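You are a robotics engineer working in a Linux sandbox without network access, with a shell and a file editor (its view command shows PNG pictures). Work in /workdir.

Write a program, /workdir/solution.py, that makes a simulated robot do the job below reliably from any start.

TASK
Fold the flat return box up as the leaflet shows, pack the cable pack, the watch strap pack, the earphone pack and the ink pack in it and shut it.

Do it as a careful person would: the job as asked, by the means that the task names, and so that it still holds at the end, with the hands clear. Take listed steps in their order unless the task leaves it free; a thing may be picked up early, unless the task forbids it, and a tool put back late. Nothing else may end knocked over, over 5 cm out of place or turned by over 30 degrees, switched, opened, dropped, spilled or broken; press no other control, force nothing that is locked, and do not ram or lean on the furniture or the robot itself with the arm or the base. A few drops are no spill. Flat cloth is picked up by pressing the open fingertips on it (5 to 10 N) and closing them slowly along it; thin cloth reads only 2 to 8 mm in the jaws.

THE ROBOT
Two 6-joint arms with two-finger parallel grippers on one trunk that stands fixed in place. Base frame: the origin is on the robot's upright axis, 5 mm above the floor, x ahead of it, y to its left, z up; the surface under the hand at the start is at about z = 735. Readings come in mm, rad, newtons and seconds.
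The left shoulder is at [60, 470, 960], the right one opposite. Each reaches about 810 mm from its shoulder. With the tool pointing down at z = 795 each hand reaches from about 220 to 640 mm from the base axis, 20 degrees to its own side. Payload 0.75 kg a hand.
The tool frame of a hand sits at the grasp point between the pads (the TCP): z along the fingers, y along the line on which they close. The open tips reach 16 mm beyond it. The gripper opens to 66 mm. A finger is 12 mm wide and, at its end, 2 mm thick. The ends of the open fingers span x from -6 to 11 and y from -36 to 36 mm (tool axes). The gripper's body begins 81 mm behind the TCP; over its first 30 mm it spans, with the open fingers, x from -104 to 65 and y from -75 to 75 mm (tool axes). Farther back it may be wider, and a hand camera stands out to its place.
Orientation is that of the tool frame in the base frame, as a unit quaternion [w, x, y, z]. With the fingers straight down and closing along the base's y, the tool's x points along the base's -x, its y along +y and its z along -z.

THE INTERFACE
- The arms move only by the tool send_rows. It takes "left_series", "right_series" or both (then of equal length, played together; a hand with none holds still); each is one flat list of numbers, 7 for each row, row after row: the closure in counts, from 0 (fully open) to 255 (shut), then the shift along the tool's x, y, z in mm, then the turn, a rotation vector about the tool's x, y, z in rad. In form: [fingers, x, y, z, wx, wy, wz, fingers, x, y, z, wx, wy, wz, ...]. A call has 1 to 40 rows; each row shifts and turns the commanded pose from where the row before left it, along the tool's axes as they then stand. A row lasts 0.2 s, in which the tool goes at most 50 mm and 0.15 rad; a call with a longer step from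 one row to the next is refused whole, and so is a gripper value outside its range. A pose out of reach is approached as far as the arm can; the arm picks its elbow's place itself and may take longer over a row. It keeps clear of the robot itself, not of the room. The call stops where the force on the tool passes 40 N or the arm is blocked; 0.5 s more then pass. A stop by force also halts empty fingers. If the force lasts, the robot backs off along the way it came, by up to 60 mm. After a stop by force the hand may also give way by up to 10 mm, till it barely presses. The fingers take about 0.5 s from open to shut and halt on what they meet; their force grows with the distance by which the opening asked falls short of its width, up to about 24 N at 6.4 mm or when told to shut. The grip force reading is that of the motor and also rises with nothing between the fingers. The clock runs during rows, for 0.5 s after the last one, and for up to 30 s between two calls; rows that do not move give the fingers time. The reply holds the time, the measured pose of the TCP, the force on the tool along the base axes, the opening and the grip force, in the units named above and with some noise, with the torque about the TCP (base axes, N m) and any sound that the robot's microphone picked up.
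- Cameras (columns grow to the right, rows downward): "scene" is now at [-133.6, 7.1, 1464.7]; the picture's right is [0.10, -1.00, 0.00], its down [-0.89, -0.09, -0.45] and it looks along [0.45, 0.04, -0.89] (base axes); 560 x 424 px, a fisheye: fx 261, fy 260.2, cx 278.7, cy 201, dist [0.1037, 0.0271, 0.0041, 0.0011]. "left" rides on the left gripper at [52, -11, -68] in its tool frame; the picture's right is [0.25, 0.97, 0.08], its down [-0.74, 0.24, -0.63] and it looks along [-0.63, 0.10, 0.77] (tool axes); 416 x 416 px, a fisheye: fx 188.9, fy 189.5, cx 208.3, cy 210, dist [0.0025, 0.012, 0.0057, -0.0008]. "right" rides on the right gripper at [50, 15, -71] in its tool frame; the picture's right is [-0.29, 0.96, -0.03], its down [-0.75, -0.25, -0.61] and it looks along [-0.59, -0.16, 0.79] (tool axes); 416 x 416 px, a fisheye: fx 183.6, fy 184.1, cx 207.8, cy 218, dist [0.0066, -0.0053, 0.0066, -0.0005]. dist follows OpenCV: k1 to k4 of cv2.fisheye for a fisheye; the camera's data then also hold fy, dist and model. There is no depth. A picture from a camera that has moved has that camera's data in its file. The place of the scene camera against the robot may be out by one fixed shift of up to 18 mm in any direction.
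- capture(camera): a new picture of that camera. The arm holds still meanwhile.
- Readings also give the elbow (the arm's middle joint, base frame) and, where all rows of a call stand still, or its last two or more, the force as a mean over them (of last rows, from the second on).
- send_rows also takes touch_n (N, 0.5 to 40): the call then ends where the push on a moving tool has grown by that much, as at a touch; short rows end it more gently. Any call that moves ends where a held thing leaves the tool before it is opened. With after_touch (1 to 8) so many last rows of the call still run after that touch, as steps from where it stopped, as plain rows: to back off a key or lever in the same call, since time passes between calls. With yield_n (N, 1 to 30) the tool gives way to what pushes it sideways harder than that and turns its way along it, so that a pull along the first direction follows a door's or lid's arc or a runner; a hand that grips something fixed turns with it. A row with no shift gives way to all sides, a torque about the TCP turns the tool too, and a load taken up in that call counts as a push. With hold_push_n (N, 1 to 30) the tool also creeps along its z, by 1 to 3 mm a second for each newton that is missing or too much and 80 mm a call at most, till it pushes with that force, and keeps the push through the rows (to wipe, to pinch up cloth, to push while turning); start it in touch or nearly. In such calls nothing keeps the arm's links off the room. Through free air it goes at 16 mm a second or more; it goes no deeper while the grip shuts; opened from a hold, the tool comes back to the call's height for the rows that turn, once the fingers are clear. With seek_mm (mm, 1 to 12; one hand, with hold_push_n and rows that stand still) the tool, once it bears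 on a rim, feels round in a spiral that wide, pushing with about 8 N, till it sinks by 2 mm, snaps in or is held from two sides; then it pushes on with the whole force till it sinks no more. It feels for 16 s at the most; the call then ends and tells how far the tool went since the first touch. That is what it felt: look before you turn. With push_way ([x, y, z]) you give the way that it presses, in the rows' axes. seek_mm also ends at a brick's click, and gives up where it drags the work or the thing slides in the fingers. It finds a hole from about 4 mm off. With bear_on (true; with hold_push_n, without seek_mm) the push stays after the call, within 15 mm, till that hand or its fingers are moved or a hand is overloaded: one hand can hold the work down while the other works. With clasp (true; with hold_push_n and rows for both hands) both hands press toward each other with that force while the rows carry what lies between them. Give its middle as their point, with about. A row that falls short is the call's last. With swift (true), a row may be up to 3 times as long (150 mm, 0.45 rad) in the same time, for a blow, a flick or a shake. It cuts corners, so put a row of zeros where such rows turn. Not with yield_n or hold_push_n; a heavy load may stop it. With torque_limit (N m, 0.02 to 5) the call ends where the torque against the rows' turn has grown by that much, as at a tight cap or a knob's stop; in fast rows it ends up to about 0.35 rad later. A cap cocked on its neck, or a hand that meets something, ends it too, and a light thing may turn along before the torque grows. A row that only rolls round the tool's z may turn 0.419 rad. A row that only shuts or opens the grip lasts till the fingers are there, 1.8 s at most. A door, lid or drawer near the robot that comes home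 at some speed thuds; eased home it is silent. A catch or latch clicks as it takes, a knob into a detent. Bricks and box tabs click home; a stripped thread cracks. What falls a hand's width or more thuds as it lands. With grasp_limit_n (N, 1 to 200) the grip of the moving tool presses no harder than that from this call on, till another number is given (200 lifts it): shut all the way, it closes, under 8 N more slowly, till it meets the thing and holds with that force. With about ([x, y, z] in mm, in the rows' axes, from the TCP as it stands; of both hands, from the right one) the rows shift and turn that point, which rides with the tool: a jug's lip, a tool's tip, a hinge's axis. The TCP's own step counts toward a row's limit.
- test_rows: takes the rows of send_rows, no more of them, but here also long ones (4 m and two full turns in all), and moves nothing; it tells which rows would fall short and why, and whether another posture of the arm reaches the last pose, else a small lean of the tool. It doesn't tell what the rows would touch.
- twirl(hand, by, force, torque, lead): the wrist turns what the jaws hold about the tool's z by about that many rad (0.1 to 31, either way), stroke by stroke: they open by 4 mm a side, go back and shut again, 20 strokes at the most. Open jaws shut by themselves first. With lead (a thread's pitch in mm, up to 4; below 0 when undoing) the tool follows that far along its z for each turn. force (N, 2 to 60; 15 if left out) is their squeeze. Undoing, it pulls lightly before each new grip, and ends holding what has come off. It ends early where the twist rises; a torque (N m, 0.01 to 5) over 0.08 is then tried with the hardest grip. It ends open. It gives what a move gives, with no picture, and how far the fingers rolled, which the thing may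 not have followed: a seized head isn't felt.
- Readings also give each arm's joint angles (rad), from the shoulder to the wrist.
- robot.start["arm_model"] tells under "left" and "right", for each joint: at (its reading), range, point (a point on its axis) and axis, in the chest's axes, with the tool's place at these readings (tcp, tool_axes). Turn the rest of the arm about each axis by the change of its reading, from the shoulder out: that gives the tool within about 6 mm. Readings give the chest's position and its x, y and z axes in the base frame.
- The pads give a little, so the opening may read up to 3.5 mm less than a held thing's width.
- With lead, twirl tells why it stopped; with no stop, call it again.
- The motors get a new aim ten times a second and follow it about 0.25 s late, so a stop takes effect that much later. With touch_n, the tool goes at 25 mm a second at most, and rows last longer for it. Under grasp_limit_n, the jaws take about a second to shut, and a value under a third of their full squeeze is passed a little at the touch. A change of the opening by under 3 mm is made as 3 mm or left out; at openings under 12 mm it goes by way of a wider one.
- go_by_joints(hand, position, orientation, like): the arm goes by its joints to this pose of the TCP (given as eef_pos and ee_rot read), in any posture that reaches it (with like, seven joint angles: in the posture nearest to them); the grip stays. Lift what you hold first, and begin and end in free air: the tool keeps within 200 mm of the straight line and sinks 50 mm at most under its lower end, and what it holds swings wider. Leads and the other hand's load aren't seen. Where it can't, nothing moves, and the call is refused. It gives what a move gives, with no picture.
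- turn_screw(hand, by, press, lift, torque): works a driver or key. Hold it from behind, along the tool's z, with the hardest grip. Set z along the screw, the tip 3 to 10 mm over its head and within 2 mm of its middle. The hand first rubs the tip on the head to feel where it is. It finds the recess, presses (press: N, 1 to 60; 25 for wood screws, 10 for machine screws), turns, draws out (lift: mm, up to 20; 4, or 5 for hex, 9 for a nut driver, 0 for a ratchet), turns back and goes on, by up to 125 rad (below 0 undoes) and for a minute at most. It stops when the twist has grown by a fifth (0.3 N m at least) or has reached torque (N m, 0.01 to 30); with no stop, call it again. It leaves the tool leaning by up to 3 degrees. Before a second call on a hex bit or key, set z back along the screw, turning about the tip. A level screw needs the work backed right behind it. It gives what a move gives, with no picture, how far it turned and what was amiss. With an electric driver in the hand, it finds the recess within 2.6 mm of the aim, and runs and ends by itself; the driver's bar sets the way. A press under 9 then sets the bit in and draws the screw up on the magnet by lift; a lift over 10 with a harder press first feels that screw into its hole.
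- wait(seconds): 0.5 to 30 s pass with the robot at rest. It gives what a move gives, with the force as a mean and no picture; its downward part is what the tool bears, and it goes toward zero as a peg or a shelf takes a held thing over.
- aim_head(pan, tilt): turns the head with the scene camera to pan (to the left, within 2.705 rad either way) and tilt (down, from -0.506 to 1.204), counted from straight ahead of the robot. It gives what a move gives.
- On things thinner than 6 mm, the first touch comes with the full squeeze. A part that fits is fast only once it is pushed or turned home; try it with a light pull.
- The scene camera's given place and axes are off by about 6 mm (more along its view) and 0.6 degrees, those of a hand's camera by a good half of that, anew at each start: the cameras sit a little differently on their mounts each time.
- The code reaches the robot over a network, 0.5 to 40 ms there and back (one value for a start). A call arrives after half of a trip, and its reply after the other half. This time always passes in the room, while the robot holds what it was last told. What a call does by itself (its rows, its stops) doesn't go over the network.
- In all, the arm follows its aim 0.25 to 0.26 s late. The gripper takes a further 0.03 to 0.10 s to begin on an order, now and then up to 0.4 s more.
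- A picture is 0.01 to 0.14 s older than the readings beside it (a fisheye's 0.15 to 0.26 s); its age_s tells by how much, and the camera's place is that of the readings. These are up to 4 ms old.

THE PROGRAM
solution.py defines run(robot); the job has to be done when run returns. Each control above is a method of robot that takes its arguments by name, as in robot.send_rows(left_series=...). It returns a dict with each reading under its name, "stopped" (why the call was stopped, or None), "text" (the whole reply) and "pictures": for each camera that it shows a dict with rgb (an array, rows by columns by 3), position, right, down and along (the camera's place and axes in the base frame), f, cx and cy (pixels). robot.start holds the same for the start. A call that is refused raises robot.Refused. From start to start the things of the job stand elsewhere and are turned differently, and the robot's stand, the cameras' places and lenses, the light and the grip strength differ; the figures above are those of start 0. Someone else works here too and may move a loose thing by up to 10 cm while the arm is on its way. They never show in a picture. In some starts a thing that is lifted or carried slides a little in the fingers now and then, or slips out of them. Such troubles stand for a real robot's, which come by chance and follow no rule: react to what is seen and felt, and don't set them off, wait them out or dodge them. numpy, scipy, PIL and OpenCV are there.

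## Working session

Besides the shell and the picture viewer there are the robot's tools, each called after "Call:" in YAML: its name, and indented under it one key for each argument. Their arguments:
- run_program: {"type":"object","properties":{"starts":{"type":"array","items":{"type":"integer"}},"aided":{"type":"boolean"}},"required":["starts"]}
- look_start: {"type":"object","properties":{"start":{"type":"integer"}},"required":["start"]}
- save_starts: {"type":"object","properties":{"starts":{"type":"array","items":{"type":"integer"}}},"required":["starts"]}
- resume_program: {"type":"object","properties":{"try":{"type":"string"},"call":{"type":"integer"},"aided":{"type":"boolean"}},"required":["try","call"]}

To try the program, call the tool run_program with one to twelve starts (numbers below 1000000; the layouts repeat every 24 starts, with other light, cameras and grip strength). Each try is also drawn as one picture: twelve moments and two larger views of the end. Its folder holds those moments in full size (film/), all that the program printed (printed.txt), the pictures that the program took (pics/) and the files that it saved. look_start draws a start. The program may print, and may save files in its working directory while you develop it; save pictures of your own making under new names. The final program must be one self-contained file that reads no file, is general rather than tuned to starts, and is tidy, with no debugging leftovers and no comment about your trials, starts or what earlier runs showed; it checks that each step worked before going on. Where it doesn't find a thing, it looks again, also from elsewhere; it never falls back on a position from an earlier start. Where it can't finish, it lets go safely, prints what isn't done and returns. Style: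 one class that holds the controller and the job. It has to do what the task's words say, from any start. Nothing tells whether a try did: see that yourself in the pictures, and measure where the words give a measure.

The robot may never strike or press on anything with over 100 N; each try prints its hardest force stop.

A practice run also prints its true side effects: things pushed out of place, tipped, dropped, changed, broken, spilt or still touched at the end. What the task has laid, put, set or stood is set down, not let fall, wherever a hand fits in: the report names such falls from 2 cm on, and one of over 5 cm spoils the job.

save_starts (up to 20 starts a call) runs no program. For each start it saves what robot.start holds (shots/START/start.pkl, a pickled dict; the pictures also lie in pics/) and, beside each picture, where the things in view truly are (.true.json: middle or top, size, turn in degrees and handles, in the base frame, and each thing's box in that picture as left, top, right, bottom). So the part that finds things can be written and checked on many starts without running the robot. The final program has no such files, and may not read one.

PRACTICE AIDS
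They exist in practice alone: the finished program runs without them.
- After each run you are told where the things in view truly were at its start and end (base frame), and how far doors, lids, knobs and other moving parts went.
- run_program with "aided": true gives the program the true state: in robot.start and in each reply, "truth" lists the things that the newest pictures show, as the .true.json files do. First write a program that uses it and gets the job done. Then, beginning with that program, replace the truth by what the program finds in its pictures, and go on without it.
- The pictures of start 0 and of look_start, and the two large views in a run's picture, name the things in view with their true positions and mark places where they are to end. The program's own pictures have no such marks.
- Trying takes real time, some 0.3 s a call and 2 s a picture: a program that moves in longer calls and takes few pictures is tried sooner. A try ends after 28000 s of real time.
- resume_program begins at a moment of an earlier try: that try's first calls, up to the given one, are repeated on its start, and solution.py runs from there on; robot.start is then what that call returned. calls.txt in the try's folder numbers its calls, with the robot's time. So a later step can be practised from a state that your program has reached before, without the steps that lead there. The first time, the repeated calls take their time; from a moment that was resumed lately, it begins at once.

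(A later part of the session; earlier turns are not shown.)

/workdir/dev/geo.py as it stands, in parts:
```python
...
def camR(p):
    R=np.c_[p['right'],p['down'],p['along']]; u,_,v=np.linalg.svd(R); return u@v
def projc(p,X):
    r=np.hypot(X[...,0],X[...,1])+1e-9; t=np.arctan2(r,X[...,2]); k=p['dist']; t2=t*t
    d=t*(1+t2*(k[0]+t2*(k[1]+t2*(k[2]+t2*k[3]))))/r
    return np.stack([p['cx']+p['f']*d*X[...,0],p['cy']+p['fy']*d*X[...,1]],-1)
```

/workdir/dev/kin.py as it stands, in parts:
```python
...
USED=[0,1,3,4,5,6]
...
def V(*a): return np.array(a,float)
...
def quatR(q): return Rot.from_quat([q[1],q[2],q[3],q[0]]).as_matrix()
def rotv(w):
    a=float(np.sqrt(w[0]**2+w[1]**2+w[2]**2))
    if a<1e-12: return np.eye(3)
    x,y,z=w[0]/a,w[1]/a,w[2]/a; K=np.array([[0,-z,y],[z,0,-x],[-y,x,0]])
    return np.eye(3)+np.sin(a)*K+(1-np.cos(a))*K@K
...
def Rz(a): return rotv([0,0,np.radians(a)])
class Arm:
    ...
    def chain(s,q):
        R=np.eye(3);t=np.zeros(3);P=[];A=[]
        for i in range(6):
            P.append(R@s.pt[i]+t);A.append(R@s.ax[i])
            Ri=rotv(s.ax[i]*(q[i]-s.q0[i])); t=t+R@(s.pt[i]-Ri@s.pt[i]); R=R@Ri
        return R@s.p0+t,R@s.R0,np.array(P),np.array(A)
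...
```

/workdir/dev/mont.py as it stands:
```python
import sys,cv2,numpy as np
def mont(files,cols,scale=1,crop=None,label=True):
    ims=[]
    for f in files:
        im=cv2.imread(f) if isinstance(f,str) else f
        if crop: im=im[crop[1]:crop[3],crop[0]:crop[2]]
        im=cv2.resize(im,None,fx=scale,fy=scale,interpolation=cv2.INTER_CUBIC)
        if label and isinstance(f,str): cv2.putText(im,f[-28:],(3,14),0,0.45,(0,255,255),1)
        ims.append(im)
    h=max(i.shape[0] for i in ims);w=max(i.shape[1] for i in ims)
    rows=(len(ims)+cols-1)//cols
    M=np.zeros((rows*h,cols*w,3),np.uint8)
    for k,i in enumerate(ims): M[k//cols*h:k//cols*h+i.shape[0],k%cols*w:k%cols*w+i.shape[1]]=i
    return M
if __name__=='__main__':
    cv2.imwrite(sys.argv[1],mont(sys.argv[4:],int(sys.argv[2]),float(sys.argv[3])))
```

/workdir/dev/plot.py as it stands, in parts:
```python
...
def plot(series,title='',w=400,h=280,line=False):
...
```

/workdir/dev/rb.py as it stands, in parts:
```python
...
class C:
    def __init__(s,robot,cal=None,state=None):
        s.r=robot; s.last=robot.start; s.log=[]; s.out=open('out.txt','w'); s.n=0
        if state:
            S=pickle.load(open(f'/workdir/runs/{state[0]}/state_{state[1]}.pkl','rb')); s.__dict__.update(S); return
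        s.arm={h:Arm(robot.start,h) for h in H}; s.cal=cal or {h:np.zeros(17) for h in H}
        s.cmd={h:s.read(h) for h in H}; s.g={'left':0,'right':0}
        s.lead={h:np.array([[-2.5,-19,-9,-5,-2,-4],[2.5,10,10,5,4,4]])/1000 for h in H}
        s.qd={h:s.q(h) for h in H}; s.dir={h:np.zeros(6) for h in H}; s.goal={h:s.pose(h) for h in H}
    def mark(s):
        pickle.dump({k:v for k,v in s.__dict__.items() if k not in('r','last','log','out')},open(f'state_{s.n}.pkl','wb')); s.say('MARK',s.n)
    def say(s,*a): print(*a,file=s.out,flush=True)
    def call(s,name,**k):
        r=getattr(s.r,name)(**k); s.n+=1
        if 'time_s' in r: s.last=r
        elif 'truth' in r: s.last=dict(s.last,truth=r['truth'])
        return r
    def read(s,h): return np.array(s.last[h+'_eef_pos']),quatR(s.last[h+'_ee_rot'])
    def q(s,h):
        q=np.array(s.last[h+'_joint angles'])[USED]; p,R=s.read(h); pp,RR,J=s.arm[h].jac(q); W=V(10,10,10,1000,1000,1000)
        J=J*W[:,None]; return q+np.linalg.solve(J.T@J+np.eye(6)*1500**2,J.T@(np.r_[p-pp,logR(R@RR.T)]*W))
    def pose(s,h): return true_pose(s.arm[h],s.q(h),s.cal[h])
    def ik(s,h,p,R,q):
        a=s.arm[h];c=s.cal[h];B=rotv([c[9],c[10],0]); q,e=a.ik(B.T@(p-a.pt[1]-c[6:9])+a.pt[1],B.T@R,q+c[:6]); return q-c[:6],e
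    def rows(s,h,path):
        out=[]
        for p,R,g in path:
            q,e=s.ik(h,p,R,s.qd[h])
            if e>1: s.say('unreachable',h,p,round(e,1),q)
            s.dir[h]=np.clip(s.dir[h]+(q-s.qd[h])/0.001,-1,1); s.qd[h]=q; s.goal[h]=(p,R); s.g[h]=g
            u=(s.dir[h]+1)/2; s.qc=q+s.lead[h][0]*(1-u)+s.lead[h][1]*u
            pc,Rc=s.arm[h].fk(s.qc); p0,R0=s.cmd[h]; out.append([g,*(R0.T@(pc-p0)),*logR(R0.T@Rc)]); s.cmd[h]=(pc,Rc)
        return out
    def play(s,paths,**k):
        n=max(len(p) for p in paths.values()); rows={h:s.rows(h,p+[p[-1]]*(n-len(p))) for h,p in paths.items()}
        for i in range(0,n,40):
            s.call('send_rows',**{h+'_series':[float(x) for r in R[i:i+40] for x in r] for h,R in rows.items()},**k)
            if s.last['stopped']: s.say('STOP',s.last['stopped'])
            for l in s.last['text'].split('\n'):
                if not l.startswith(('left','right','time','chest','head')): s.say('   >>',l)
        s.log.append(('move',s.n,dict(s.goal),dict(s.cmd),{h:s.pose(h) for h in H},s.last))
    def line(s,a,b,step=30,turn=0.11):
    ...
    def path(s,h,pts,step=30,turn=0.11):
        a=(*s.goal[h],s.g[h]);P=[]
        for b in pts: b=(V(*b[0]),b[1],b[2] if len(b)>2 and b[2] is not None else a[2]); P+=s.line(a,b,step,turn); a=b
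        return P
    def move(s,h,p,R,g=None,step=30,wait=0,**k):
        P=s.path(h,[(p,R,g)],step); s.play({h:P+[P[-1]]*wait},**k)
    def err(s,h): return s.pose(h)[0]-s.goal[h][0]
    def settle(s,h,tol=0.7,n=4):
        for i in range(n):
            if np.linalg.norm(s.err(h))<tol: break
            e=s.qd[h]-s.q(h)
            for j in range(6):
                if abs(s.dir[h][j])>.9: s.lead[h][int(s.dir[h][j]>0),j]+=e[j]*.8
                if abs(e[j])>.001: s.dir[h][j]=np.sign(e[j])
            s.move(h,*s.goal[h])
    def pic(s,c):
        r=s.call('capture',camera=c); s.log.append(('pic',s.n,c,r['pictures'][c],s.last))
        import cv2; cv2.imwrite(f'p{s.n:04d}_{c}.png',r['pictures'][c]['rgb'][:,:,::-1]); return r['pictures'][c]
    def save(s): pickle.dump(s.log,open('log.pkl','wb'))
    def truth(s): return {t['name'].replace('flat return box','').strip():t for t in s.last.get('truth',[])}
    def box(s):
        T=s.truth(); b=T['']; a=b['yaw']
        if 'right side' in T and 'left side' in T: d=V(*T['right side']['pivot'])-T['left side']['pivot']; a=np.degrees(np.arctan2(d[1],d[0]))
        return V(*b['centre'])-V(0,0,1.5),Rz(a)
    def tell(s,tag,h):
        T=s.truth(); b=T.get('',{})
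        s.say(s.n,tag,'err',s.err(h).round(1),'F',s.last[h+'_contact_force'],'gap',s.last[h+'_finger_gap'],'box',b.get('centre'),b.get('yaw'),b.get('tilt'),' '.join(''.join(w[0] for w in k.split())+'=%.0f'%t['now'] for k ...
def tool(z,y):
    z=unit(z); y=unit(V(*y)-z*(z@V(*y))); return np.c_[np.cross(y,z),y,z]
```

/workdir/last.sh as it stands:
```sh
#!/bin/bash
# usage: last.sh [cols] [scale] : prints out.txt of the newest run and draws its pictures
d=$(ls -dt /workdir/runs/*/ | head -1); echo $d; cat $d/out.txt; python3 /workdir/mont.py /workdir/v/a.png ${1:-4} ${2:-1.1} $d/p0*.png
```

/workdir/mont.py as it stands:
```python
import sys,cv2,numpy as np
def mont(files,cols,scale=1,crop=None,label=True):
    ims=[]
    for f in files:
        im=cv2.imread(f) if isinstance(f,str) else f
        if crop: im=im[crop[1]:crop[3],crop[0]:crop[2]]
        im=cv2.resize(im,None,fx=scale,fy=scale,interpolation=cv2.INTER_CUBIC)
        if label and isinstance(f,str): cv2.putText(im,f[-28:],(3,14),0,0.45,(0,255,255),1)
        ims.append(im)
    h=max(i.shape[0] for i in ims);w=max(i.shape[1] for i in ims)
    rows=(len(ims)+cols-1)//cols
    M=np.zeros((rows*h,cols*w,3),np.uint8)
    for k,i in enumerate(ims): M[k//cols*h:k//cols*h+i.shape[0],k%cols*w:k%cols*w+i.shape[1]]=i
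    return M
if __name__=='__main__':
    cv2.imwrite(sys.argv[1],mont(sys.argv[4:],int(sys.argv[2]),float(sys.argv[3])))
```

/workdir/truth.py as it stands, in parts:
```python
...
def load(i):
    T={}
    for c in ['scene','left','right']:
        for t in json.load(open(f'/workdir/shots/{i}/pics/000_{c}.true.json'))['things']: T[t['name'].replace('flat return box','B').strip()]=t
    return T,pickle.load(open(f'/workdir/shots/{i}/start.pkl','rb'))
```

View /workdir/v/a.png

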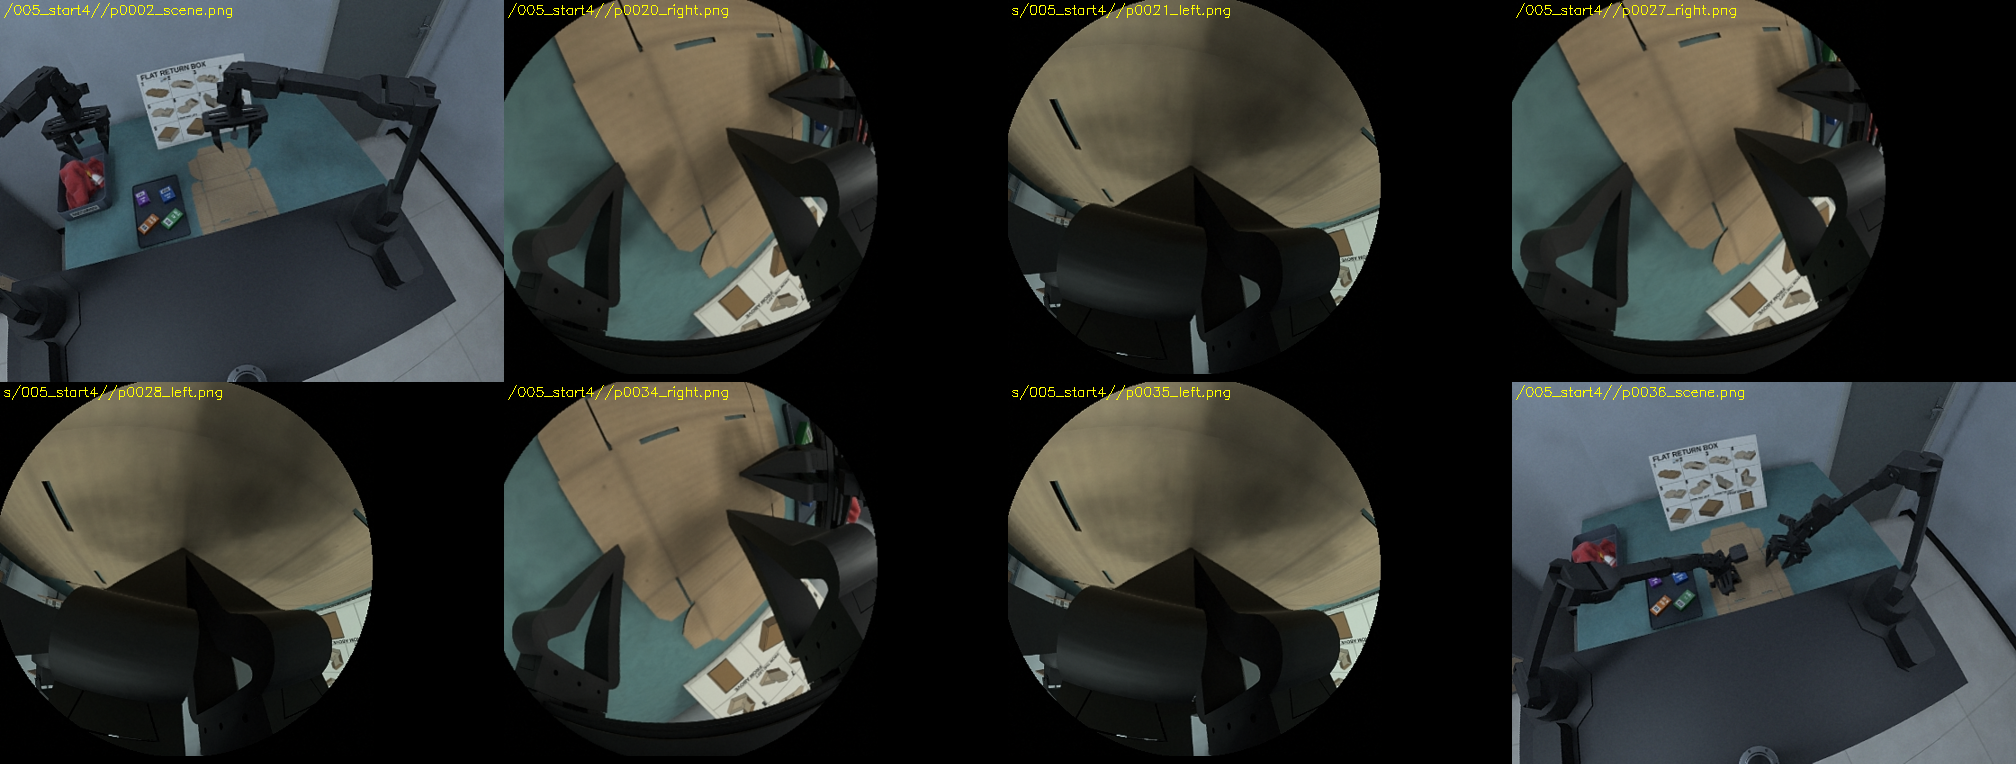

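```bash
cd /workdir; python3 - <<'E'
s=open('dev/rb.py').read()
s=s.replace("""            if s.last['stopped']: s.say('STOP',s.last['stopped'])
""","").replace("""('left','right','time','chest','head')): s.say('   >>',l)
""","""('left','right','time','chest','head','stops so far')): s.say('   >>',l)
            if s.last['stopped']:
                for h in paths: s.cmd[h]=s.read(h); s.qd[h]=s.q(h); s.goal[h]=s.pose(h)
                break
""")
open('dev/rb.py','w').write(s)
E
cat > solution.py <<'E'
import sys; sys.path.insert(0,'/workdir/dev')
from rb import *
def run(robot):
    c=C(robot,state=('005_start4',21))
    o,B=c.box(); W=lambda *p:o+B@V(*p)
    p,R=c.goal['right']; c.move('right',p+V(0,0,3.5),R); c.tell('up','right')
    for g in (20,40,60,80,110,140,170):
        c.move('right',*c.goal['right'],g); c.tell(f'g{g}','right')
    c.pic('right'); c.pic('scene'); c.mark()
    f=lambda p,R:p-R@V(0,-12,16)
    for x,z in((110,22),(100,25),(110,25),(125,25),(89,25),(100,25),(125,25),(80,25),(100,25),(125,25)):
        c.move('right',f(W(x,0,z),R)+R[:,1]*22,R,0,step=4); c.tell(f'{x},{z}','right')
    c.pic('right'); c.pic('scene'); c.mark()
    c.save()
E
```

```text
(no output)
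```

Call:
resume_program:
  try: "005_start4"
  call: 21
  aided: true

```text
start 4: the program ran to its end; ended at 45 s after 22 calls; force stops 0; side effects: flat box is still touched; picture: runs/006_start4/film.png
truly, at the start (base frame, mm): flat return box middle [315.0, -120.0, 736.0], turned -89.0 degrees; cable pack middle [302.0, 94.0, 747.0], turned -144.0 degrees; flat return box inside top [317.0, -120.0, 737.0], turned -89.0 degrees; watch strap pack middle [304.0, 173.0, 747.0], turned -143.0 degrees; earphone pack middle [401.0, 96.0, 748.0], turned 105.0 degrees; ink pack middle [413.0, 186.0, 748.0], turned 105.0 degrees; flat return box back wall middle [407.0, -119.0, 736.0], turned to -0.0 degrees (shut 90.0, open 0.0); flat return box right side middle [317.0, -229.0, 736.0], turned to 0.0 degrees (shut 90.0, open 0.0); flat return box front wall middle [223.0, -121.0, 736.0], turned to -0.0 degrees (shut 90.0, open 0.0); flat return box left side middle [314.0, -11.0, 736.0], turned to 0.0 degrees (shut 90.0, open 0.0); flat return box wall top middle [198.0, -122.0, 736.0], turned to -0.0 degrees (shut 90.0, open 0.0); flat return box right back ear middle [408.0, -227.0, 736.0], turned to 0.0 degrees (shut 90.0, open 0.0); flat return box right front ear middle [223.0, -230.0, 736.0], turned to -0.0 degrees (shut 90.0, open 0.0); flat return box left back ear middle [405.0, -10.0, 736.0], turned to 0.0 degrees (shut 90.0, open 0.0); flat return box inner wall middle [172.0, -122.0, 736.0], turned to 0.0 degrees (shut 90.0, open 0.0); flat return box left front ear middle [219.0, -12.0, 736.0], turned to -0.0 degrees (shut 90.0, open 0.0)
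truly, at the end (base frame, mm): flat return box middle [320.0, -129.0, 736.0], turned -89.0 degrees; cable pack middle [302.0, 94.0, 747.0], turned -144.0 degrees; flat return box inside top [321.0, -129.0, 737.0], turned -89.0 degrees; watch strap pack middle [304.0, 173.0, 747.0], turned -143.0 degrees; earphone pack middle [401.0, 96.0, 748.0], turned 105.0 degrees; ink pack middle [413.0, 186.0, 748.0], turned 105.0 degrees; flat return box right side middle [322.0, -239.0, 736.0], turned to 0.0 degrees (shut 90.0, open 0.0); flat return box left side middle [318.0, -20.0, 736.0], turned to 0.0 degrees (shut 90.0, open 0.0); flat return box back wall middle [411.0, -128.0, 736.0], turned to 0.0 degrees (shut 90.0, open 0.0); flat return box front wall middle [228.0, -131.0, 736.0], turned to 0.0 degrees (shut 90.0, open 0.0); flat return box right back ear middle [413.0, -237.0, 736.0], turned to 0.1 degrees (shut 90.0, open 0.0); flat return box right front ear middle [227.0, -240.0, 736.0], turned to 0.4 degrees (shut 90.0, open 0.0); flat return box left back ear middle [409.0, -19.0, 736.0], turned to 0.0 degrees (shut 90.0, open 0.0); flat return box wall top middle [202.0, -132.0, 736.0], turned to -0.0 degrees (shut 90.0, open 0.0); flat return box left front ear middle [223.0, -22.0, 736.0], turned to 0.0 degrees (shut 90.0, open 0.0); flat return box inner wall middle [177.0, -132.0, 736.0], turned to -0.0 degrees (shut 90.0, open 0.0)
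truly, parts that move: flat return box back wall turns from 90 (shut) to 0 (open) degrees: -0 at the start, -0 to -0 on the way, 0 at the end; flat return box right side turns from 90 (shut) to 0 (open) degrees: 0 at the start, -0.1 to 0 on the way, 0 at the end; flat return box front wall turns from 90 (shut) to 0 (open) degrees: -0 at the start, -0 to -0 on the way, 0 at the end; flat return box left side turns from 90 (shut) to 0 (open) degrees: 0 at the start, 0 to 0 on the way, 0 at the end; flat return box wall top turns from 90 (shut) to 0 (open) degrees: -0 at the start, -0 to -0 on the way, -0 at the end; flat return box right back ear turns from 90 (shut) to 0 (open) degrees: 0 at the start, 0 to 0.1 on the way, 0.1 at the end; flat return box right front ear turns from 90 (shut) to 0 (open) degrees: -0 at the start, -0 to 0.4 on the way, 0.4 at the end; flat return box left back ear turns from 90 (shut) to 0 (open) degrees: 0 at the start, 0 to 0 on the way, 0 at the end
```

```bash
cd /workdir; ./last.sh 4 0.8 | cut -c1-220
```

```text
/workdir/runs/006_start4/
22 up err [1.7 2.8 4.6] F [2.4, 0.1, -2.6] gap 66.1 box [319.0, -129.0, 736.0] -89.0 0 
23 g20 err [1.7 2.6 4.8] F [1.8, 1.3, -2.0] gap 61.0 box [319.0, -129.0, 736.0] -89.0 0 
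24 g40 err [1.8 2.6 4.8] F [2.7, 1.0, -2.7] gap 56.0 box [319.0, -129.0, 736.0] -89.0 0 
25 g60 err [1.9 2.7 4.9] F [2.7, 0.8, -2.6] gap 50.1 box [319.0, -129.0, 736.0] -89.0 0 
26 g80 err [1.6 2.7 4.9] F [2.9, 1.3, -3.3] gap 45.1 box [319.0, -129.0, 736.0] -89.0 0 
27 g110 err [1.6 2.8 5. ] F [3.3, 2.5, -3.0] gap 38.1 box [319.0, -129.0, 736.0] -89.0 0 
28 g140 err [1.7 2.8 5. ] F [2.3, 1.2, -2.1] gap 30.0 box [319.0, -129.0, 736.0] -89.0 0 
29 g170 err [1.8 2.9 5.1] F [3.0, 1.5, -2.6] gap 22.1 box [320.0, -129.0, 736.0] -89.0 0 
MARK 31
32 110,22 err [-0.1  1.9  2.8] F [0.5, -0.2, -2.5] gap 65.5 box [320.0, -129.0, 736.0] -89.0 0 
33 100,25 err [1.  1.7 3.3] F [-0.5, -1.2, -2.1] gap 65.5 box [320.0, -129.0, 736.0] -89.0 0 
34 110,25 err [0.4 2.4 3.1] F [2.4, 2.5, -3.0] gap 65.5 box [320.0, -129.0, 736.0] -89.0 0 
35 125,25 err [-0.6  1.9  2.4] F [3.2, 2.2, -2.8] gap 65.5 box [320.0, -129.0, 736.0] -89.0 0 
36 89,25 err [-1.3  1.4  1.8] F [-2.1, -2.0, 1.1] gap 65.5 box [320.0, -129.0, 736.0] -89.0 0 
37 100,25 err [-1.2  2.1  3.2] F [2.7, 2.4, -2.1] gap 65.5 box [320.0, -129.0, 736.0] -89.0 0 
38 125,25 err [-0.4  2.3  3. ] F [2.4, 2.1, -2.4] gap 65.5 box [320.0, -129.0, 736.0] -89.0 0 
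39 80,25 err [-0.2  2.   0.3] F [-2.4, -2.8, 1.8] gap 65.5 box [320.0, -129.0, 736.0] -89.0 0 
40 100,25 err [-0.6  2.8  2.7] F [2.4, 2.2, -2.1] gap 65.5 box [320.0, -129.0, 736.0] -89.0 0 
41 125,25 err [-1.2  3.2  3.1] F [3.6, 2.4, -2.2] gap 65.5 box [320.0, -129.0, 736.0] -89.0 0 
MARK 43
```

```bash
cd /workdir; cat >> dev/kin.py <<'E'
def grav(a,q):
    p,R,Pt,A=a.chain(q)
    ms=[(1,0.8,Pt[1]*.3+Pt[2]*.7),(2,0.32,Pt[2]*.6+Pt[4]*.4),(3,0.41,Pt[2]*.15+Pt[4]*.85),(4,0.12,Pt[4]*.6+Pt[5]*.4),(5,0.6,p+R@V(-5,0,-100))]
    return np.array([sum(m*9.81e-3*(A[j,1]*(c-Pt[j])[0]-A[j,0]*(c-Pt[j])[1]) for k,m,c in ms if k>=j) for j in range(6)])
E
cat > t2.py <<'E'
import sys; sys.path.insert(0,'dev')
from kin import *; from plot import *; from mont import mont; import pickle
I=[]
for run,h,n in(('004_start9','right',999),('004_start4','right',60),('004_start9','left',999)):
    L=pickle.load(open(f'runs/{run}/log.pkl','rb')); st=L[0][1]
    a=Arm(st,h); M=[e for e in L[1:] if e[0]=='move' and e[1]==h][:n]; D=[];qm=a.q0
    for e in M:
        q=np.array(e[4][h+'_joint angles'])[USED]; qc,_=a.ik(e[2],e[3],q); D.append(np.r_[q-qm,(qc-q)*1000,grav(a,q)]); qm=q
    D=np.array(D); D=D[(np.arange(len(D))-(h=='left'))%4>1]
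    for j in range(6):
        up=D[:,j]>.006; dn=D[:,j]<-.006; g=D[:,12+(j or 1)]
        I.append(plot([(g[m],D[m,6+j]) for m in(up,dn)],f'{h}{j}',330,260))
        m=up|dn; s=np.sign(D[m,j]); A=np.c_[s,s*np.abs(g[m]),g[m]]; x=np.linalg.lstsq(A,D[m,6+j])[0]; print(h,j,x,np.std(A@x-D[m,6+j]).round(1),end=' | ')
    print()
cv2.imwrite('v/b.png',mont(I,6))
E
python3 t2.py
cat > solution.py <<'E'
import sys; sys.path.insert(0,'/workdir/dev')
from rb import *
def run(robot):
    c=C(robot,state=('005_start4',21))
    o,B=c.box(); W=lambda *p:o+B@V(*p)
    p,R=c.goal['right']
    for g in (20,40,60,80,110,140,170):
        c.move('right',*c.goal['right'],g); c.tell(f'g{g}','right')
    c.pic('right'); c.pic('scene'); c.mark()
    if c.truth()['right side']['now']<5: return
    f=lambda p,R:p-R@V(0,-12,16)
    c.move('right',f(W(110,0,20),R),R,step=4)
    for x,z in((110,22),(100,25),(110,25),(125,25),(89,25),(100,25),(125,25),(80,25),(100,25),(125,25)):
        c.move('right',f(W(x,0,z),R)+R[:,1]*22,R,0,step=4); c.tell(f'{x},{z}','right')
    c.pic('right'); c.pic('scene'); c.mark()
    c.save()
E
```

```text
right 0 [ 2.87 -0.03  0.15] 2.1 | right 1 [ 6.34  1.18 -0.58] 3.3 | right 2 [ 7.83  0.56 -1.11] 5.1 | right 3 [-3.27 21.55 32.64] 7.4 | right 4 [ 2.36  4.23 -5.49] 4.6 | right 5 [   2.    283.37 -414.35] 6.1 | 
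right 0 [17.54 -2.28 -0.05] 3.3 | right 1 [ 1.85  1.92 -1.17] 3.4 | right 2 [1.61 2.53 0.76] 4.4 | right 3 [  39.1  -269.56   13.41] 3.0 | right 4 [ 10.4  -66.98 -11.59] 3.8 | right 5 [   5.7  -200.75   52.08] 5.6 | 
left 0 [ 6.41 -0.7  -0.11] 1.4 | left 1 [-16.33   3.98  -2.03] 4.6 | left 2 [3.14 0.97 3.03] 9.9 | left 3 [-12.8   67.96 -11.46] 6.0 | left 4 [  4.82 -11.23 -30.19] 6.3 | left 5 [   1.72   16.64 -673.95] 5.2 | 
```

Call:
resume_program:
  try: "005_start4"
  call: 21
  aided: true

```text
start 4: the program ran to its end; ended at 26 s after 9 calls; force stops 0; side effects: flat box is still touched; picture: runs/007_start4/film.png
truly, at the start (base frame, mm): flat return box middle [315.0, -120.0, 736.0], turned -89.0 degrees; cable pack middle [302.0, 94.0, 747.0], turned -144.0 degrees; flat return box inside top [317.0, -120.0, 737.0], turned -89.0 degrees; watch strap pack middle [304.0, 173.0, 747.0], turned -143.0 degrees; earphone pack middle [401.0, 96.0, 748.0], turned 105.0 degrees; ink pack middle [413.0, 186.0, 748.0], turned 105.0 degrees; flat return box back wall middle [407.0, -119.0, 736.0], turned to -0.0 degrees (shut 90.0, open 0.0); flat return box right side middle [317.0, -229.0, 736.0], turned to 0.0 degrees (shut 90.0, open 0.0); flat return box front wall middle [223.0, -121.0, 736.0], turned to -0.0 degrees (shut 90.0, open 0.0); flat return box left side middle [314.0, -11.0, 736.0], turned to 0.0 degrees (shut 90.0, open 0.0); flat return box wall top middle [198.0, -122.0, 736.0], turned to -0.0 degrees (shut 90.0, open 0.0); flat return box right back ear middle [408.0, -227.0, 736.0], turned to 0.0 degrees (shut 90.0, open 0.0); flat return box right front ear middle [223.0, -230.0, 736.0], turned to -0.0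 degrees (shut 90.0, open 0.0); flat return box left back ear middle [405.0, -10.0, 736.0], turned to 0.0 degrees (shut 90.0, open 0.0); flat return box inner wall middle [172.0, -122.0, 736.0], turned to 0.0 degrees (shut 90.0, open 0.0); flat return box left front ear middle [219.0, -12.0, 736.0], turned to -0.0 degrees (shut 90.0, open 0.0)
truly, at the end (base frame, mm): flat return box middle [321.0, -128.0, 736.0], turned -88.0 degrees; cable pack middle [302.0, 94.0, 747.0], turned -144.0 degrees; flat return box inside top [323.0, -128.0, 737.0], turned -88.0 degrees; watch strap pack middle [304.0, 173.0, 747.0], turned -143.0 degrees; earphone pack middle [401.0, 96.0, 748.0], turned 105.0 degrees; ink pack middle [413.0, 186.0, 748.0], turned 105.0 degrees; flat return box right side middle [324.0, -237.0, 736.0], turned to -0.0 degrees (shut 90.0, open 0.0); flat return box left side middle [318.0, -19.0, 736.0], turned to 0.0 degrees (shut 90.0, open 0.0); flat return box right front ear middle [230.0, -240.0, 736.0], turned to 0.5 degrees (shut 90.0, open 0.0); flat return box back wall middle [413.0, -126.0, 736.0], turned to 0.0 degrees (shut 90.0, open 0.0); flat return box front wall middle [229.0, -131.0, 736.0], turned to 0.0 degrees (shut 90.0, open 0.0); flat return box right back ear middle [415.0, -235.0, 736.0], turned to 0.1 degrees (shut 90.0, open 0.0); flat return box left back ear middle [409.0, -17.0, 736.0], turned to 0.0 degrees (shut 90.0, open 0.0); flat return box wall top middle [203.0, -132.0, 736.0], turned to -0.0 degrees (shut 90.0, open 0.0); flat return box left front ear middle [224.0, -22.0, 736.0], turned to 0.0 degrees (shut 90.0, open 0.0); flat return box inner wall middle [178.0, -132.0, 736.0], turned to -0.0 degrees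 (shut 90.0, open 0.0)
truly, parts that move: flat return box back wall turns from 90 (shut) to 0 (open) degrees: -0 at the start, -0 to -0 on the way, 0 at the end; flat return box right side turns from 90 (shut) to 0 (open) degrees: 0 at the start, -0.1 to 0 on the way, -0 at the end; flat return box front wall turns from 90 (shut) to 0 (open) degrees: -0 at the start, -0 to -0 on the way, 0 at the end; flat return box left side turns from 90 (shut) to 0 (open) degrees: 0 at the start, 0 to 0 on the way, 0 at the end; flat return box wall top turns from 90 (shut) to 0 (open) degrees: -0 at the start, -0 to -0 on the way, -0 at the end; flat return box right back ear turns from 90 (shut) to 0 (open) degrees: 0 at the start, 0 to 0.1 on the way, 0.1 at the end; flat return box right front ear turns from 90 (shut) to 0 (open) degrees: -0 at the start, -0 to 0.5 on the way, 0.5 at the end; flat return box left back ear turns from 90 (shut) to 0 (open) degrees: 0 at the start, 0 to 0 on the way, 0 at the end
```

```bash
cd /workdir; ./last.sh 4 0.8 | cut -c1-220
```

```text
/workdir/runs/007_start4/
22 g20 err [ 2.8 -0.6  4.7] F [-9.6, -14.0, 23.6] gap 60.8 box [320.0, -129.0, 736.0] -89.0 0 
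23 g40 err [ 3.6 -2.1  3.5] F [-7.3, -10.7, 16.4] gap 56.0 box [320.0, -128.0, 736.0] -89.0 0 
24 g60 err [ 5.  -3.4  2.2] F [-6.5, -12.0, 12.8] gap 50.7 box [321.0, -128.0, 736.0] -88.0 0 
25 g80 err [ 4.2 -1.4  1.6] F [-0.8, -2.7, 4.1] gap 45.9 box [321.0, -128.0, 736.0] -88.0 0 
26 g110 err [1.6 1.6 1.5] F [-2.5, -1.9, 1.8] gap 37.8 box [321.0, -128.0, 736.0] -88.0 0 
27 g140 err [2.4 2.2 1.8] F [-1.7, -0.7, 1.4] gap 29.7 box [321.0, -128.0, 736.0] -88.0 0 
28 g170 err [2.3 2.2 1.8] F [-1.3, 0.3, 1.2] gap 21.8 box [321.0, -128.0, 736.0] -88.0 0 
MARK 30
```

View /workdir/v/b.png

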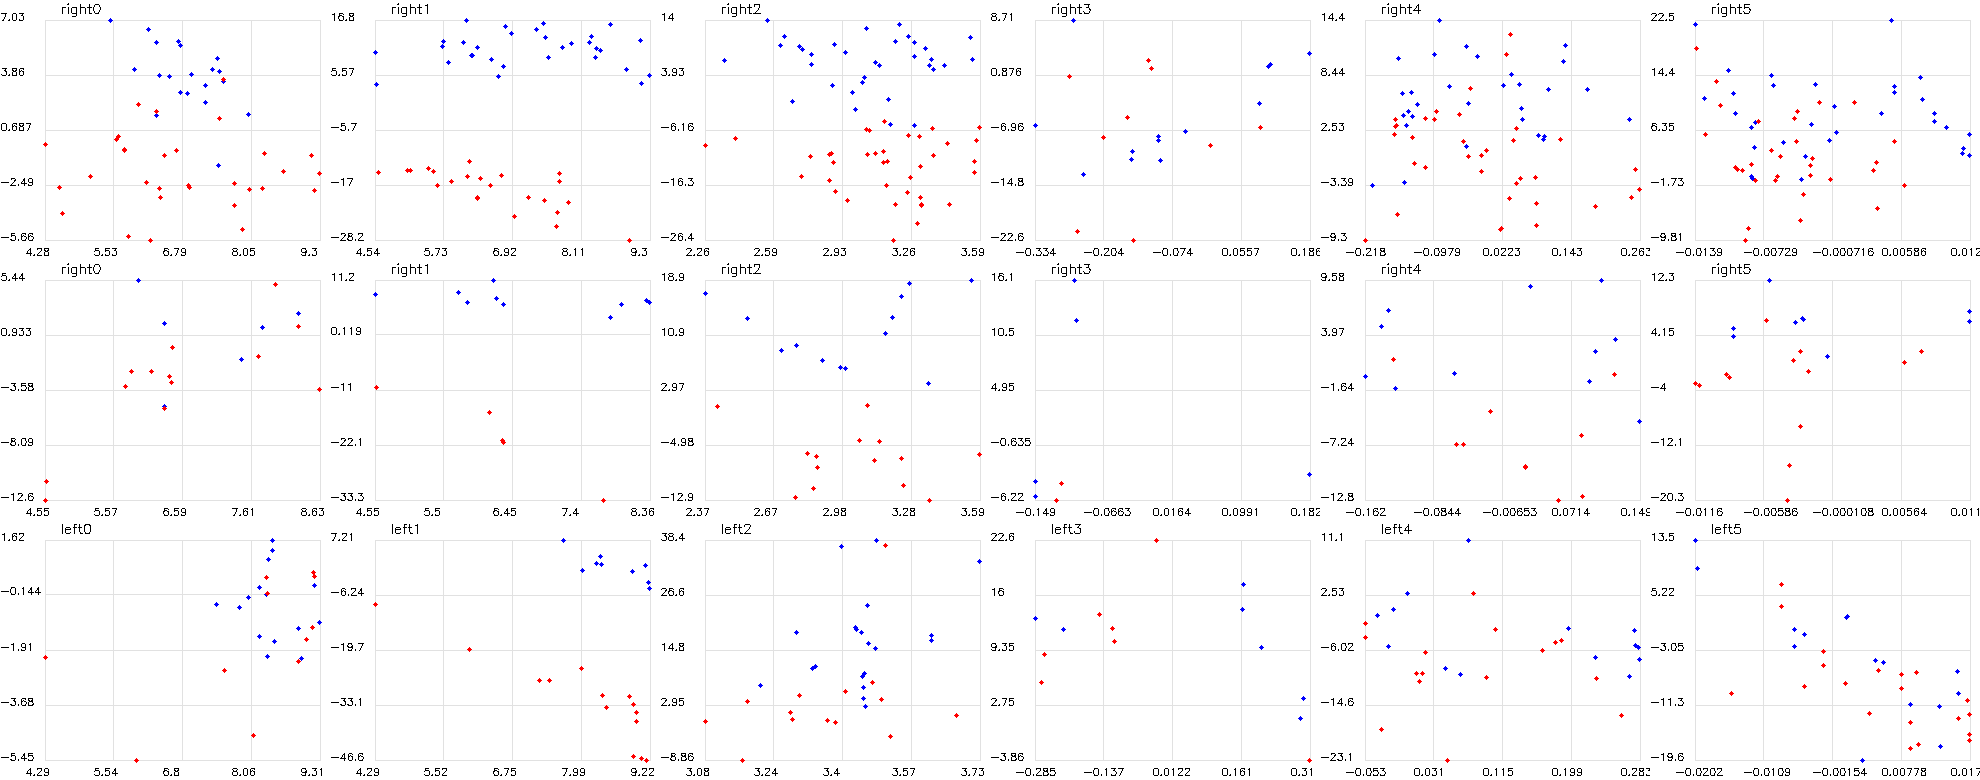

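```bash
cd /workdir; cat > t6.py <<'E'
import sys; sys.path.insert(0,'dev')
from rb import *; from geo import *; from mont import mont
CAL=pickle.load(open('cal4.pkl','rb'))['4']
L=pickle.load(open('runs/005_start4/log.pkl','rb')); I=[]
for e in L:
    if e[0]=='pic' and e[1] in(20,21):
        h=e[2];p=e[3];l=e[4]; P=V(*l[h+'_eef_pos']);R=quatR(l[h+'_ee_rot']); mt=R.T@(p['position']-P); mR=R.T@camR(p); c=CAL[h]
        im=cv2.resize((255*(p['rgb'][:,:,::-1]/255)**.55).astype(np.uint8),None,fx=5,fy=5,interpolation=cv2.INTER_CUBIC); g=l[h+'_finger_gap']/2
        for sg in(1,-1):
            X=np.array([[x,sg*g,z] for x in(-6,6) for z in(16,0,-20,-40)])
            for t,r,col in((mt,mR,(0,0,255)),(mt+c[11:14],rotv(c[14:])@mR,(0,255,0))):
                for u in projc(p,(X-t)@r): cv2.circle(im,tuple(((u+.5)*5).astype(int)),3,col,-1)
        I.append(im[250:1550,:] if h=='right' else im[800:1300,:])
cv2.imwrite('v/a.png',cv2.resize(np.vstack(I),None,fx=.8,fy=.8))
E
python3 t6.py
```

```text
(no output)
```

View /workdir/v/a.png

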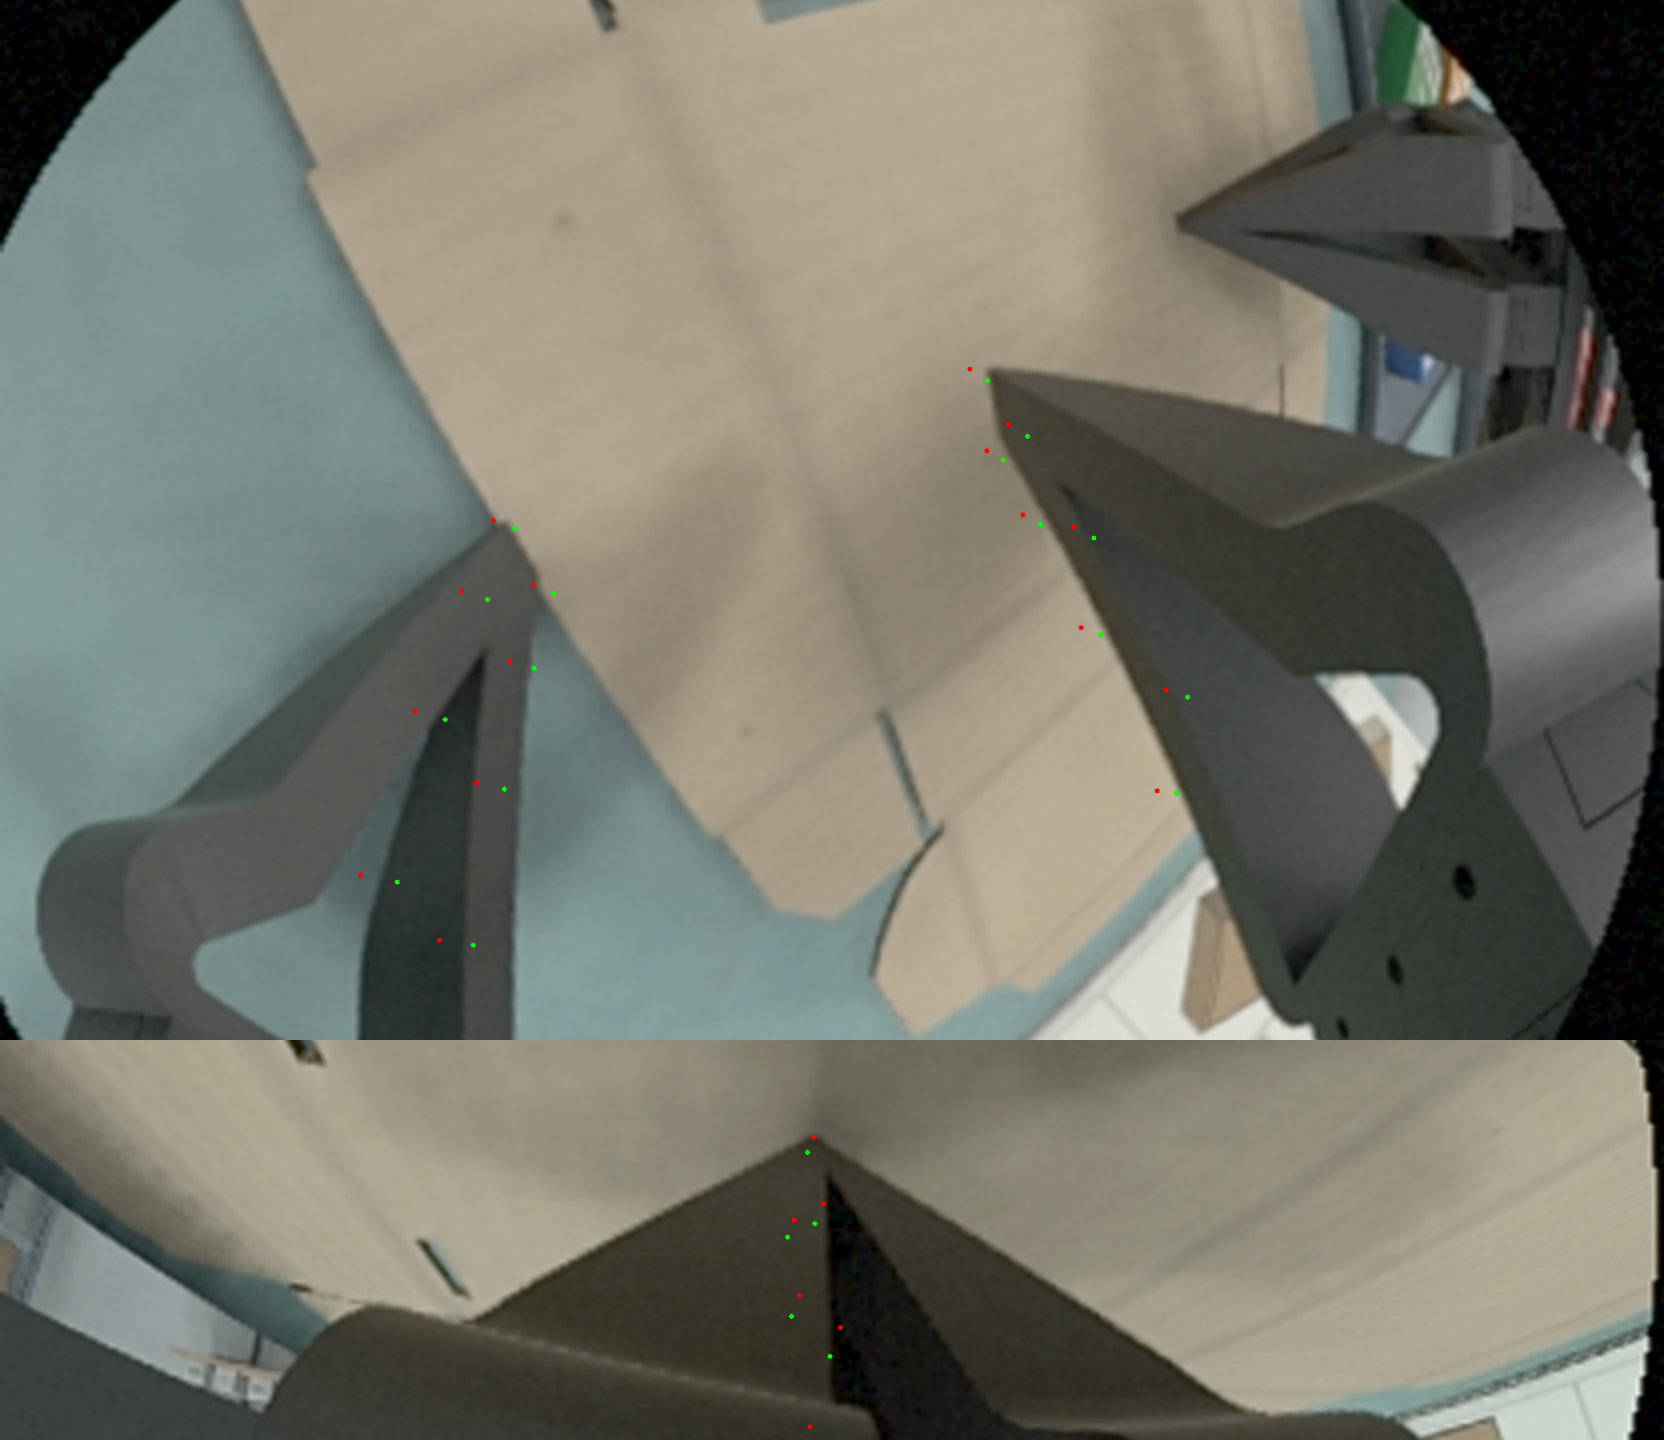

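```bash
cd /workdir; python3 - <<'E'
s=open('dev/rb.py').read()
s=s.replace("s.lead={h:np.array([[-2.5,-19,-9,-5,-2,-4],[2.5,10,10,5,4,4]])/1000 for h in H}","s.lead={h:np.zeros((2,6)) for h in H}")
s=s.replace("s.qc=q+s.lead[h][0]*(1-u)+s.lead[h][1]*u","G=grav(s.arm[h],q); s.qc=q+(s.lead[h][0]-V(2.5,2.8*G[1],9.5,5,3,3.5)/1000)*(1-u)+(s.lead[h][1]+V(2.5,9.5,9.5,5,3,3.5)/1000)*u")
a=s.index("    def settle");b=s.index("    def pic")
s=s[:a]+'''    def settle(s,h,tol=0.7,n=4):
        for i in range(n):
            s.say('   settle',s.err(h).round(1),((s.qd[h]-s.q(h))*1000).round(0),s.dir[h].round(0))
            if np.linalg.norm(s.err(h))<tol: break
            e=s.qd[h]-s.q(h)
            for j in range(6):
                if abs(s.dir[h][j])>.9: k=int(s.dir[h][j]>0); s.lead[h][k,j]+=e[j]*.8; s.lead[h][1-k,j]+=e[j]*.5
                if abs(e[j])>.001: s.dir[h][j]=np.sign(e[j])
            s.move(h,*s.goal[h])
    def touch(s,h,step=1.,f=3,n=12):
        p,R=s.goal[h]; e0=s.err(h)[2]
        for i in range(n):
            p=p-V(0,0,step); s.move(h,p,R); s.tell('   touch z=%.1f'%s.pose(h)[0][2],h)
            if s.err(h)[2]-e0>f or s.last[h+'_contact_force'][2]>6: break
'''+s[b:]
open('dev/rb.py','w').write(s)
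E
cat > solution.py <<'E'
import sys; sys.path.insert(0,'/workdir/dev')
from rb import *
def run(robot):
    c=C(robot,pickle.load(open('/workdir/cal4.pkl','rb'))['4'])
    o,B=c.box(); W=lambda *p:o+B@V(*p)
    c.call('aim_head',pan=-0.3,tilt=1.0); c.pic('scene')
    RL=B@tool([0.55,0,-0.83],[0,1,0]); 
    if (RL.T@c.goal['left'][1]).trace()<(RL@Rz(180)).T.dot(c.goal['left'][1]).trace(): RL=RL@Rz(180)
    tip=lambda p,R:p-R[:,2]*16
    c.move('left',tip(W(-20,0,60),RL),RL,255)
    c.move('left',tip(W(-20,0,15),RL),RL,step=10); c.settle('left')
    c.move('left',tip(W(-22,0,-1),RL),RL,step=4); c.tell('L','left')
    o,B=c.box()
    R=B@tool([-0.5,0,-0.87],[-1,0,0])
    f=lambda p,R:p-R@V(0,-34,16)
    c.move('right',f(W(138,0,60),R),R,0); c.tell('R','right')
    c.move('right',f(W(138,0,5),R),R,step=10); c.settle('right'); c.say('z0',f(W(138,0,0),R))
    c.touch('right',1,1.5)
    c.pic('right'); c.mark(); p=c.goal['right'][0]
    for i in range(5):
        p=p+B@V(-2,0,0.1); c.move('right',p,R); c.tell(f'x{i}','right')
    c.pic('right'); 
    for g in (20,40,60,80,110,140):
        c.move('right',*c.goal['right'],g); c.tell(f'g{g}','right')
    c.pic('right'); c.pic('scene'); c.mark()
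    if c.truth()['right side']['now']<5: return
    c.move('right',f(W(112,0,15),R),R,0,step=3)
    for x,z in((110,22),(100,25),(110,25),(125,25),(89,25),(100,25),(125,25),(78,25),(100,25),(125,25),(65,25),(100,25),(125,25),(125,25),(125,25)):
        c.move('right',f(W(x,0,z),R),R,0,step=4); c.tell(f'{x},{z}','right')
    c.call('wait',seconds=10);c.tell('w','right')
    c.pic('right'); c.pic('scene'); c.mark()
    c.save()
E
```

```text
(no output)
```

Call:
run_program:
  starts: [4]
  aided: true

```text
start 4: the program ran to its end; ended at 28 s after 33 calls; force stops 0; side effects: flat box is still touched; picture: runs/008_start4/film.png
truly, at the start (base frame, mm): flat return box middle [315.0, -120.0, 736.0], turned -89.0 degrees; cable pack middle [302.0, 94.0, 747.0], turned -144.0 degrees; flat return box inside top [317.0, -120.0, 737.0], turned -89.0 degrees; watch strap pack middle [304.0, 173.0, 747.0], turned -143.0 degrees; earphone pack middle [401.0, 96.0, 748.0], turned 105.0 degrees; ink pack middle [413.0, 186.0, 748.0], turned 105.0 degrees; flat return box back wall middle [407.0, -119.0, 736.0], turned to -0.0 degrees (shut 90.0, open 0.0); flat return box right side middle [317.0, -229.0, 736.0], turned to 0.0 degrees (shut 90.0, open 0.0); flat return box front wall middle [223.0, -121.0, 736.0], turned to -0.0 degrees (shut 90.0, open 0.0); flat return box left side middle [314.0, -11.0, 736.0], turned to 0.0 degrees (shut 90.0, open 0.0); flat return box wall top middle [198.0, -122.0, 736.0], turned to -0.0 degrees (shut 90.0, open 0.0); flat return box right back ear middle [408.0, -227.0, 736.0], turned to 0.0 degrees (shut 90.0, open 0.0); flat return box right front ear middle [223.0, -230.0, 736.0], turned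 to -0.0 degrees (shut 90.0, open 0.0); flat return box left back ear middle [405.0, -10.0, 736.0], turned to 0.0 degrees (shut 90.0, open 0.0); flat return box inner wall middle [172.0, -122.0, 736.0], turned to 0.0 degrees (shut 90.0, open 0.0); flat return box left front ear middle [219.0, -12.0, 736.0], turned to -0.0 degrees (shut 90.0, open 0.0)
truly, at the end (base frame, mm): flat return box middle [316.0, -121.0, 736.0], turned -89.0 degrees; cable pack middle [302.0, 94.0, 747.0], turned -144.0 degrees; flat return box inside top [318.0, -121.0, 737.0], turned -89.0 degrees; watch strap pack middle [304.0, 173.0, 747.0], turned -143.0 degrees; earphone pack middle [401.0, 96.0, 748.0], turned 105.0 degrees; ink pack middle [413.0, 186.0, 748.0], turned 105.0 degrees; flat return box right side middle [318.0, -230.0, 736.0], turned to 0.0 degrees (shut 90.0, open 0.0); flat return box left side middle [314.0, -11.0, 736.0], turned to 0.0 degrees (shut 90.0, open 0.0); flat return box right back ear middle [409.0, -228.0, 736.0], turned to 0.0 degrees (shut 90.0, open 0.0); flat return box back wall middle [408.0, -119.0, 736.0], turned to 0.0 degrees (shut 90.0, open 0.0); flat return box front wall middle [224.0, -122.0, 736.0], turned to 0.0 degrees (shut 90.0, open 0.0); flat return box right front ear middle [224.0, -231.0, 736.0], turned to 0.0 degrees (shut 90.0, open 0.0); flat return box left back ear middle [406.0, -10.0, 736.0], turned to 0.0 degrees (shut 90.0, open 0.0); flat return box wall top middle [199.0, -122.0, 736.0], turned to -0.0 degrees (shut 90.0, open 0.0); flat return box left front ear middle [220.0, -13.0, 736.0], turned to 0.0 degrees (shut 90.0, open 0.0); flat return box inner wall middle [173.0, -123.0, 736.0], turned to -0.0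 degrees (shut 90.0, open 0.0)
truly, parts that move: flat return box back wall turns from 90 (shut) to 0 (open) degrees: -0 at the start, -0 to -0 on the way, 0 at the end; flat return box right side turns from 90 (shut) to 0 (open) degrees: 0 at the start, 0 to 0 on the way, 0 at the end; flat return box front wall turns from 90 (shut) to 0 (open) degrees: -0 at the start, -0 to -0 on the way, 0 at the end; flat return box left side turns from 90 (shut) to 0 (open) degrees: 0 at the start, 0 to 0 on the way, 0 at the end; flat return box wall top turns from 90 (shut) to 0 (open) degrees: -0 at the start, -0 to -0 on the way, -0 at the end; flat return box right back ear turns from 90 (shut) to 0 (open) degrees: 0 at the start, 0 to 0 on the way, 0 at the end; flat return box right front ear turns from 90 (shut) to 0 (open) degrees: -0 at the start, -0 to -0 on the way, 0 at the end; flat return box left back ear turns from 90 (shut) to 0 (open) degrees: 0 at the start, 0 to 0 on the way, 0 at the end
```

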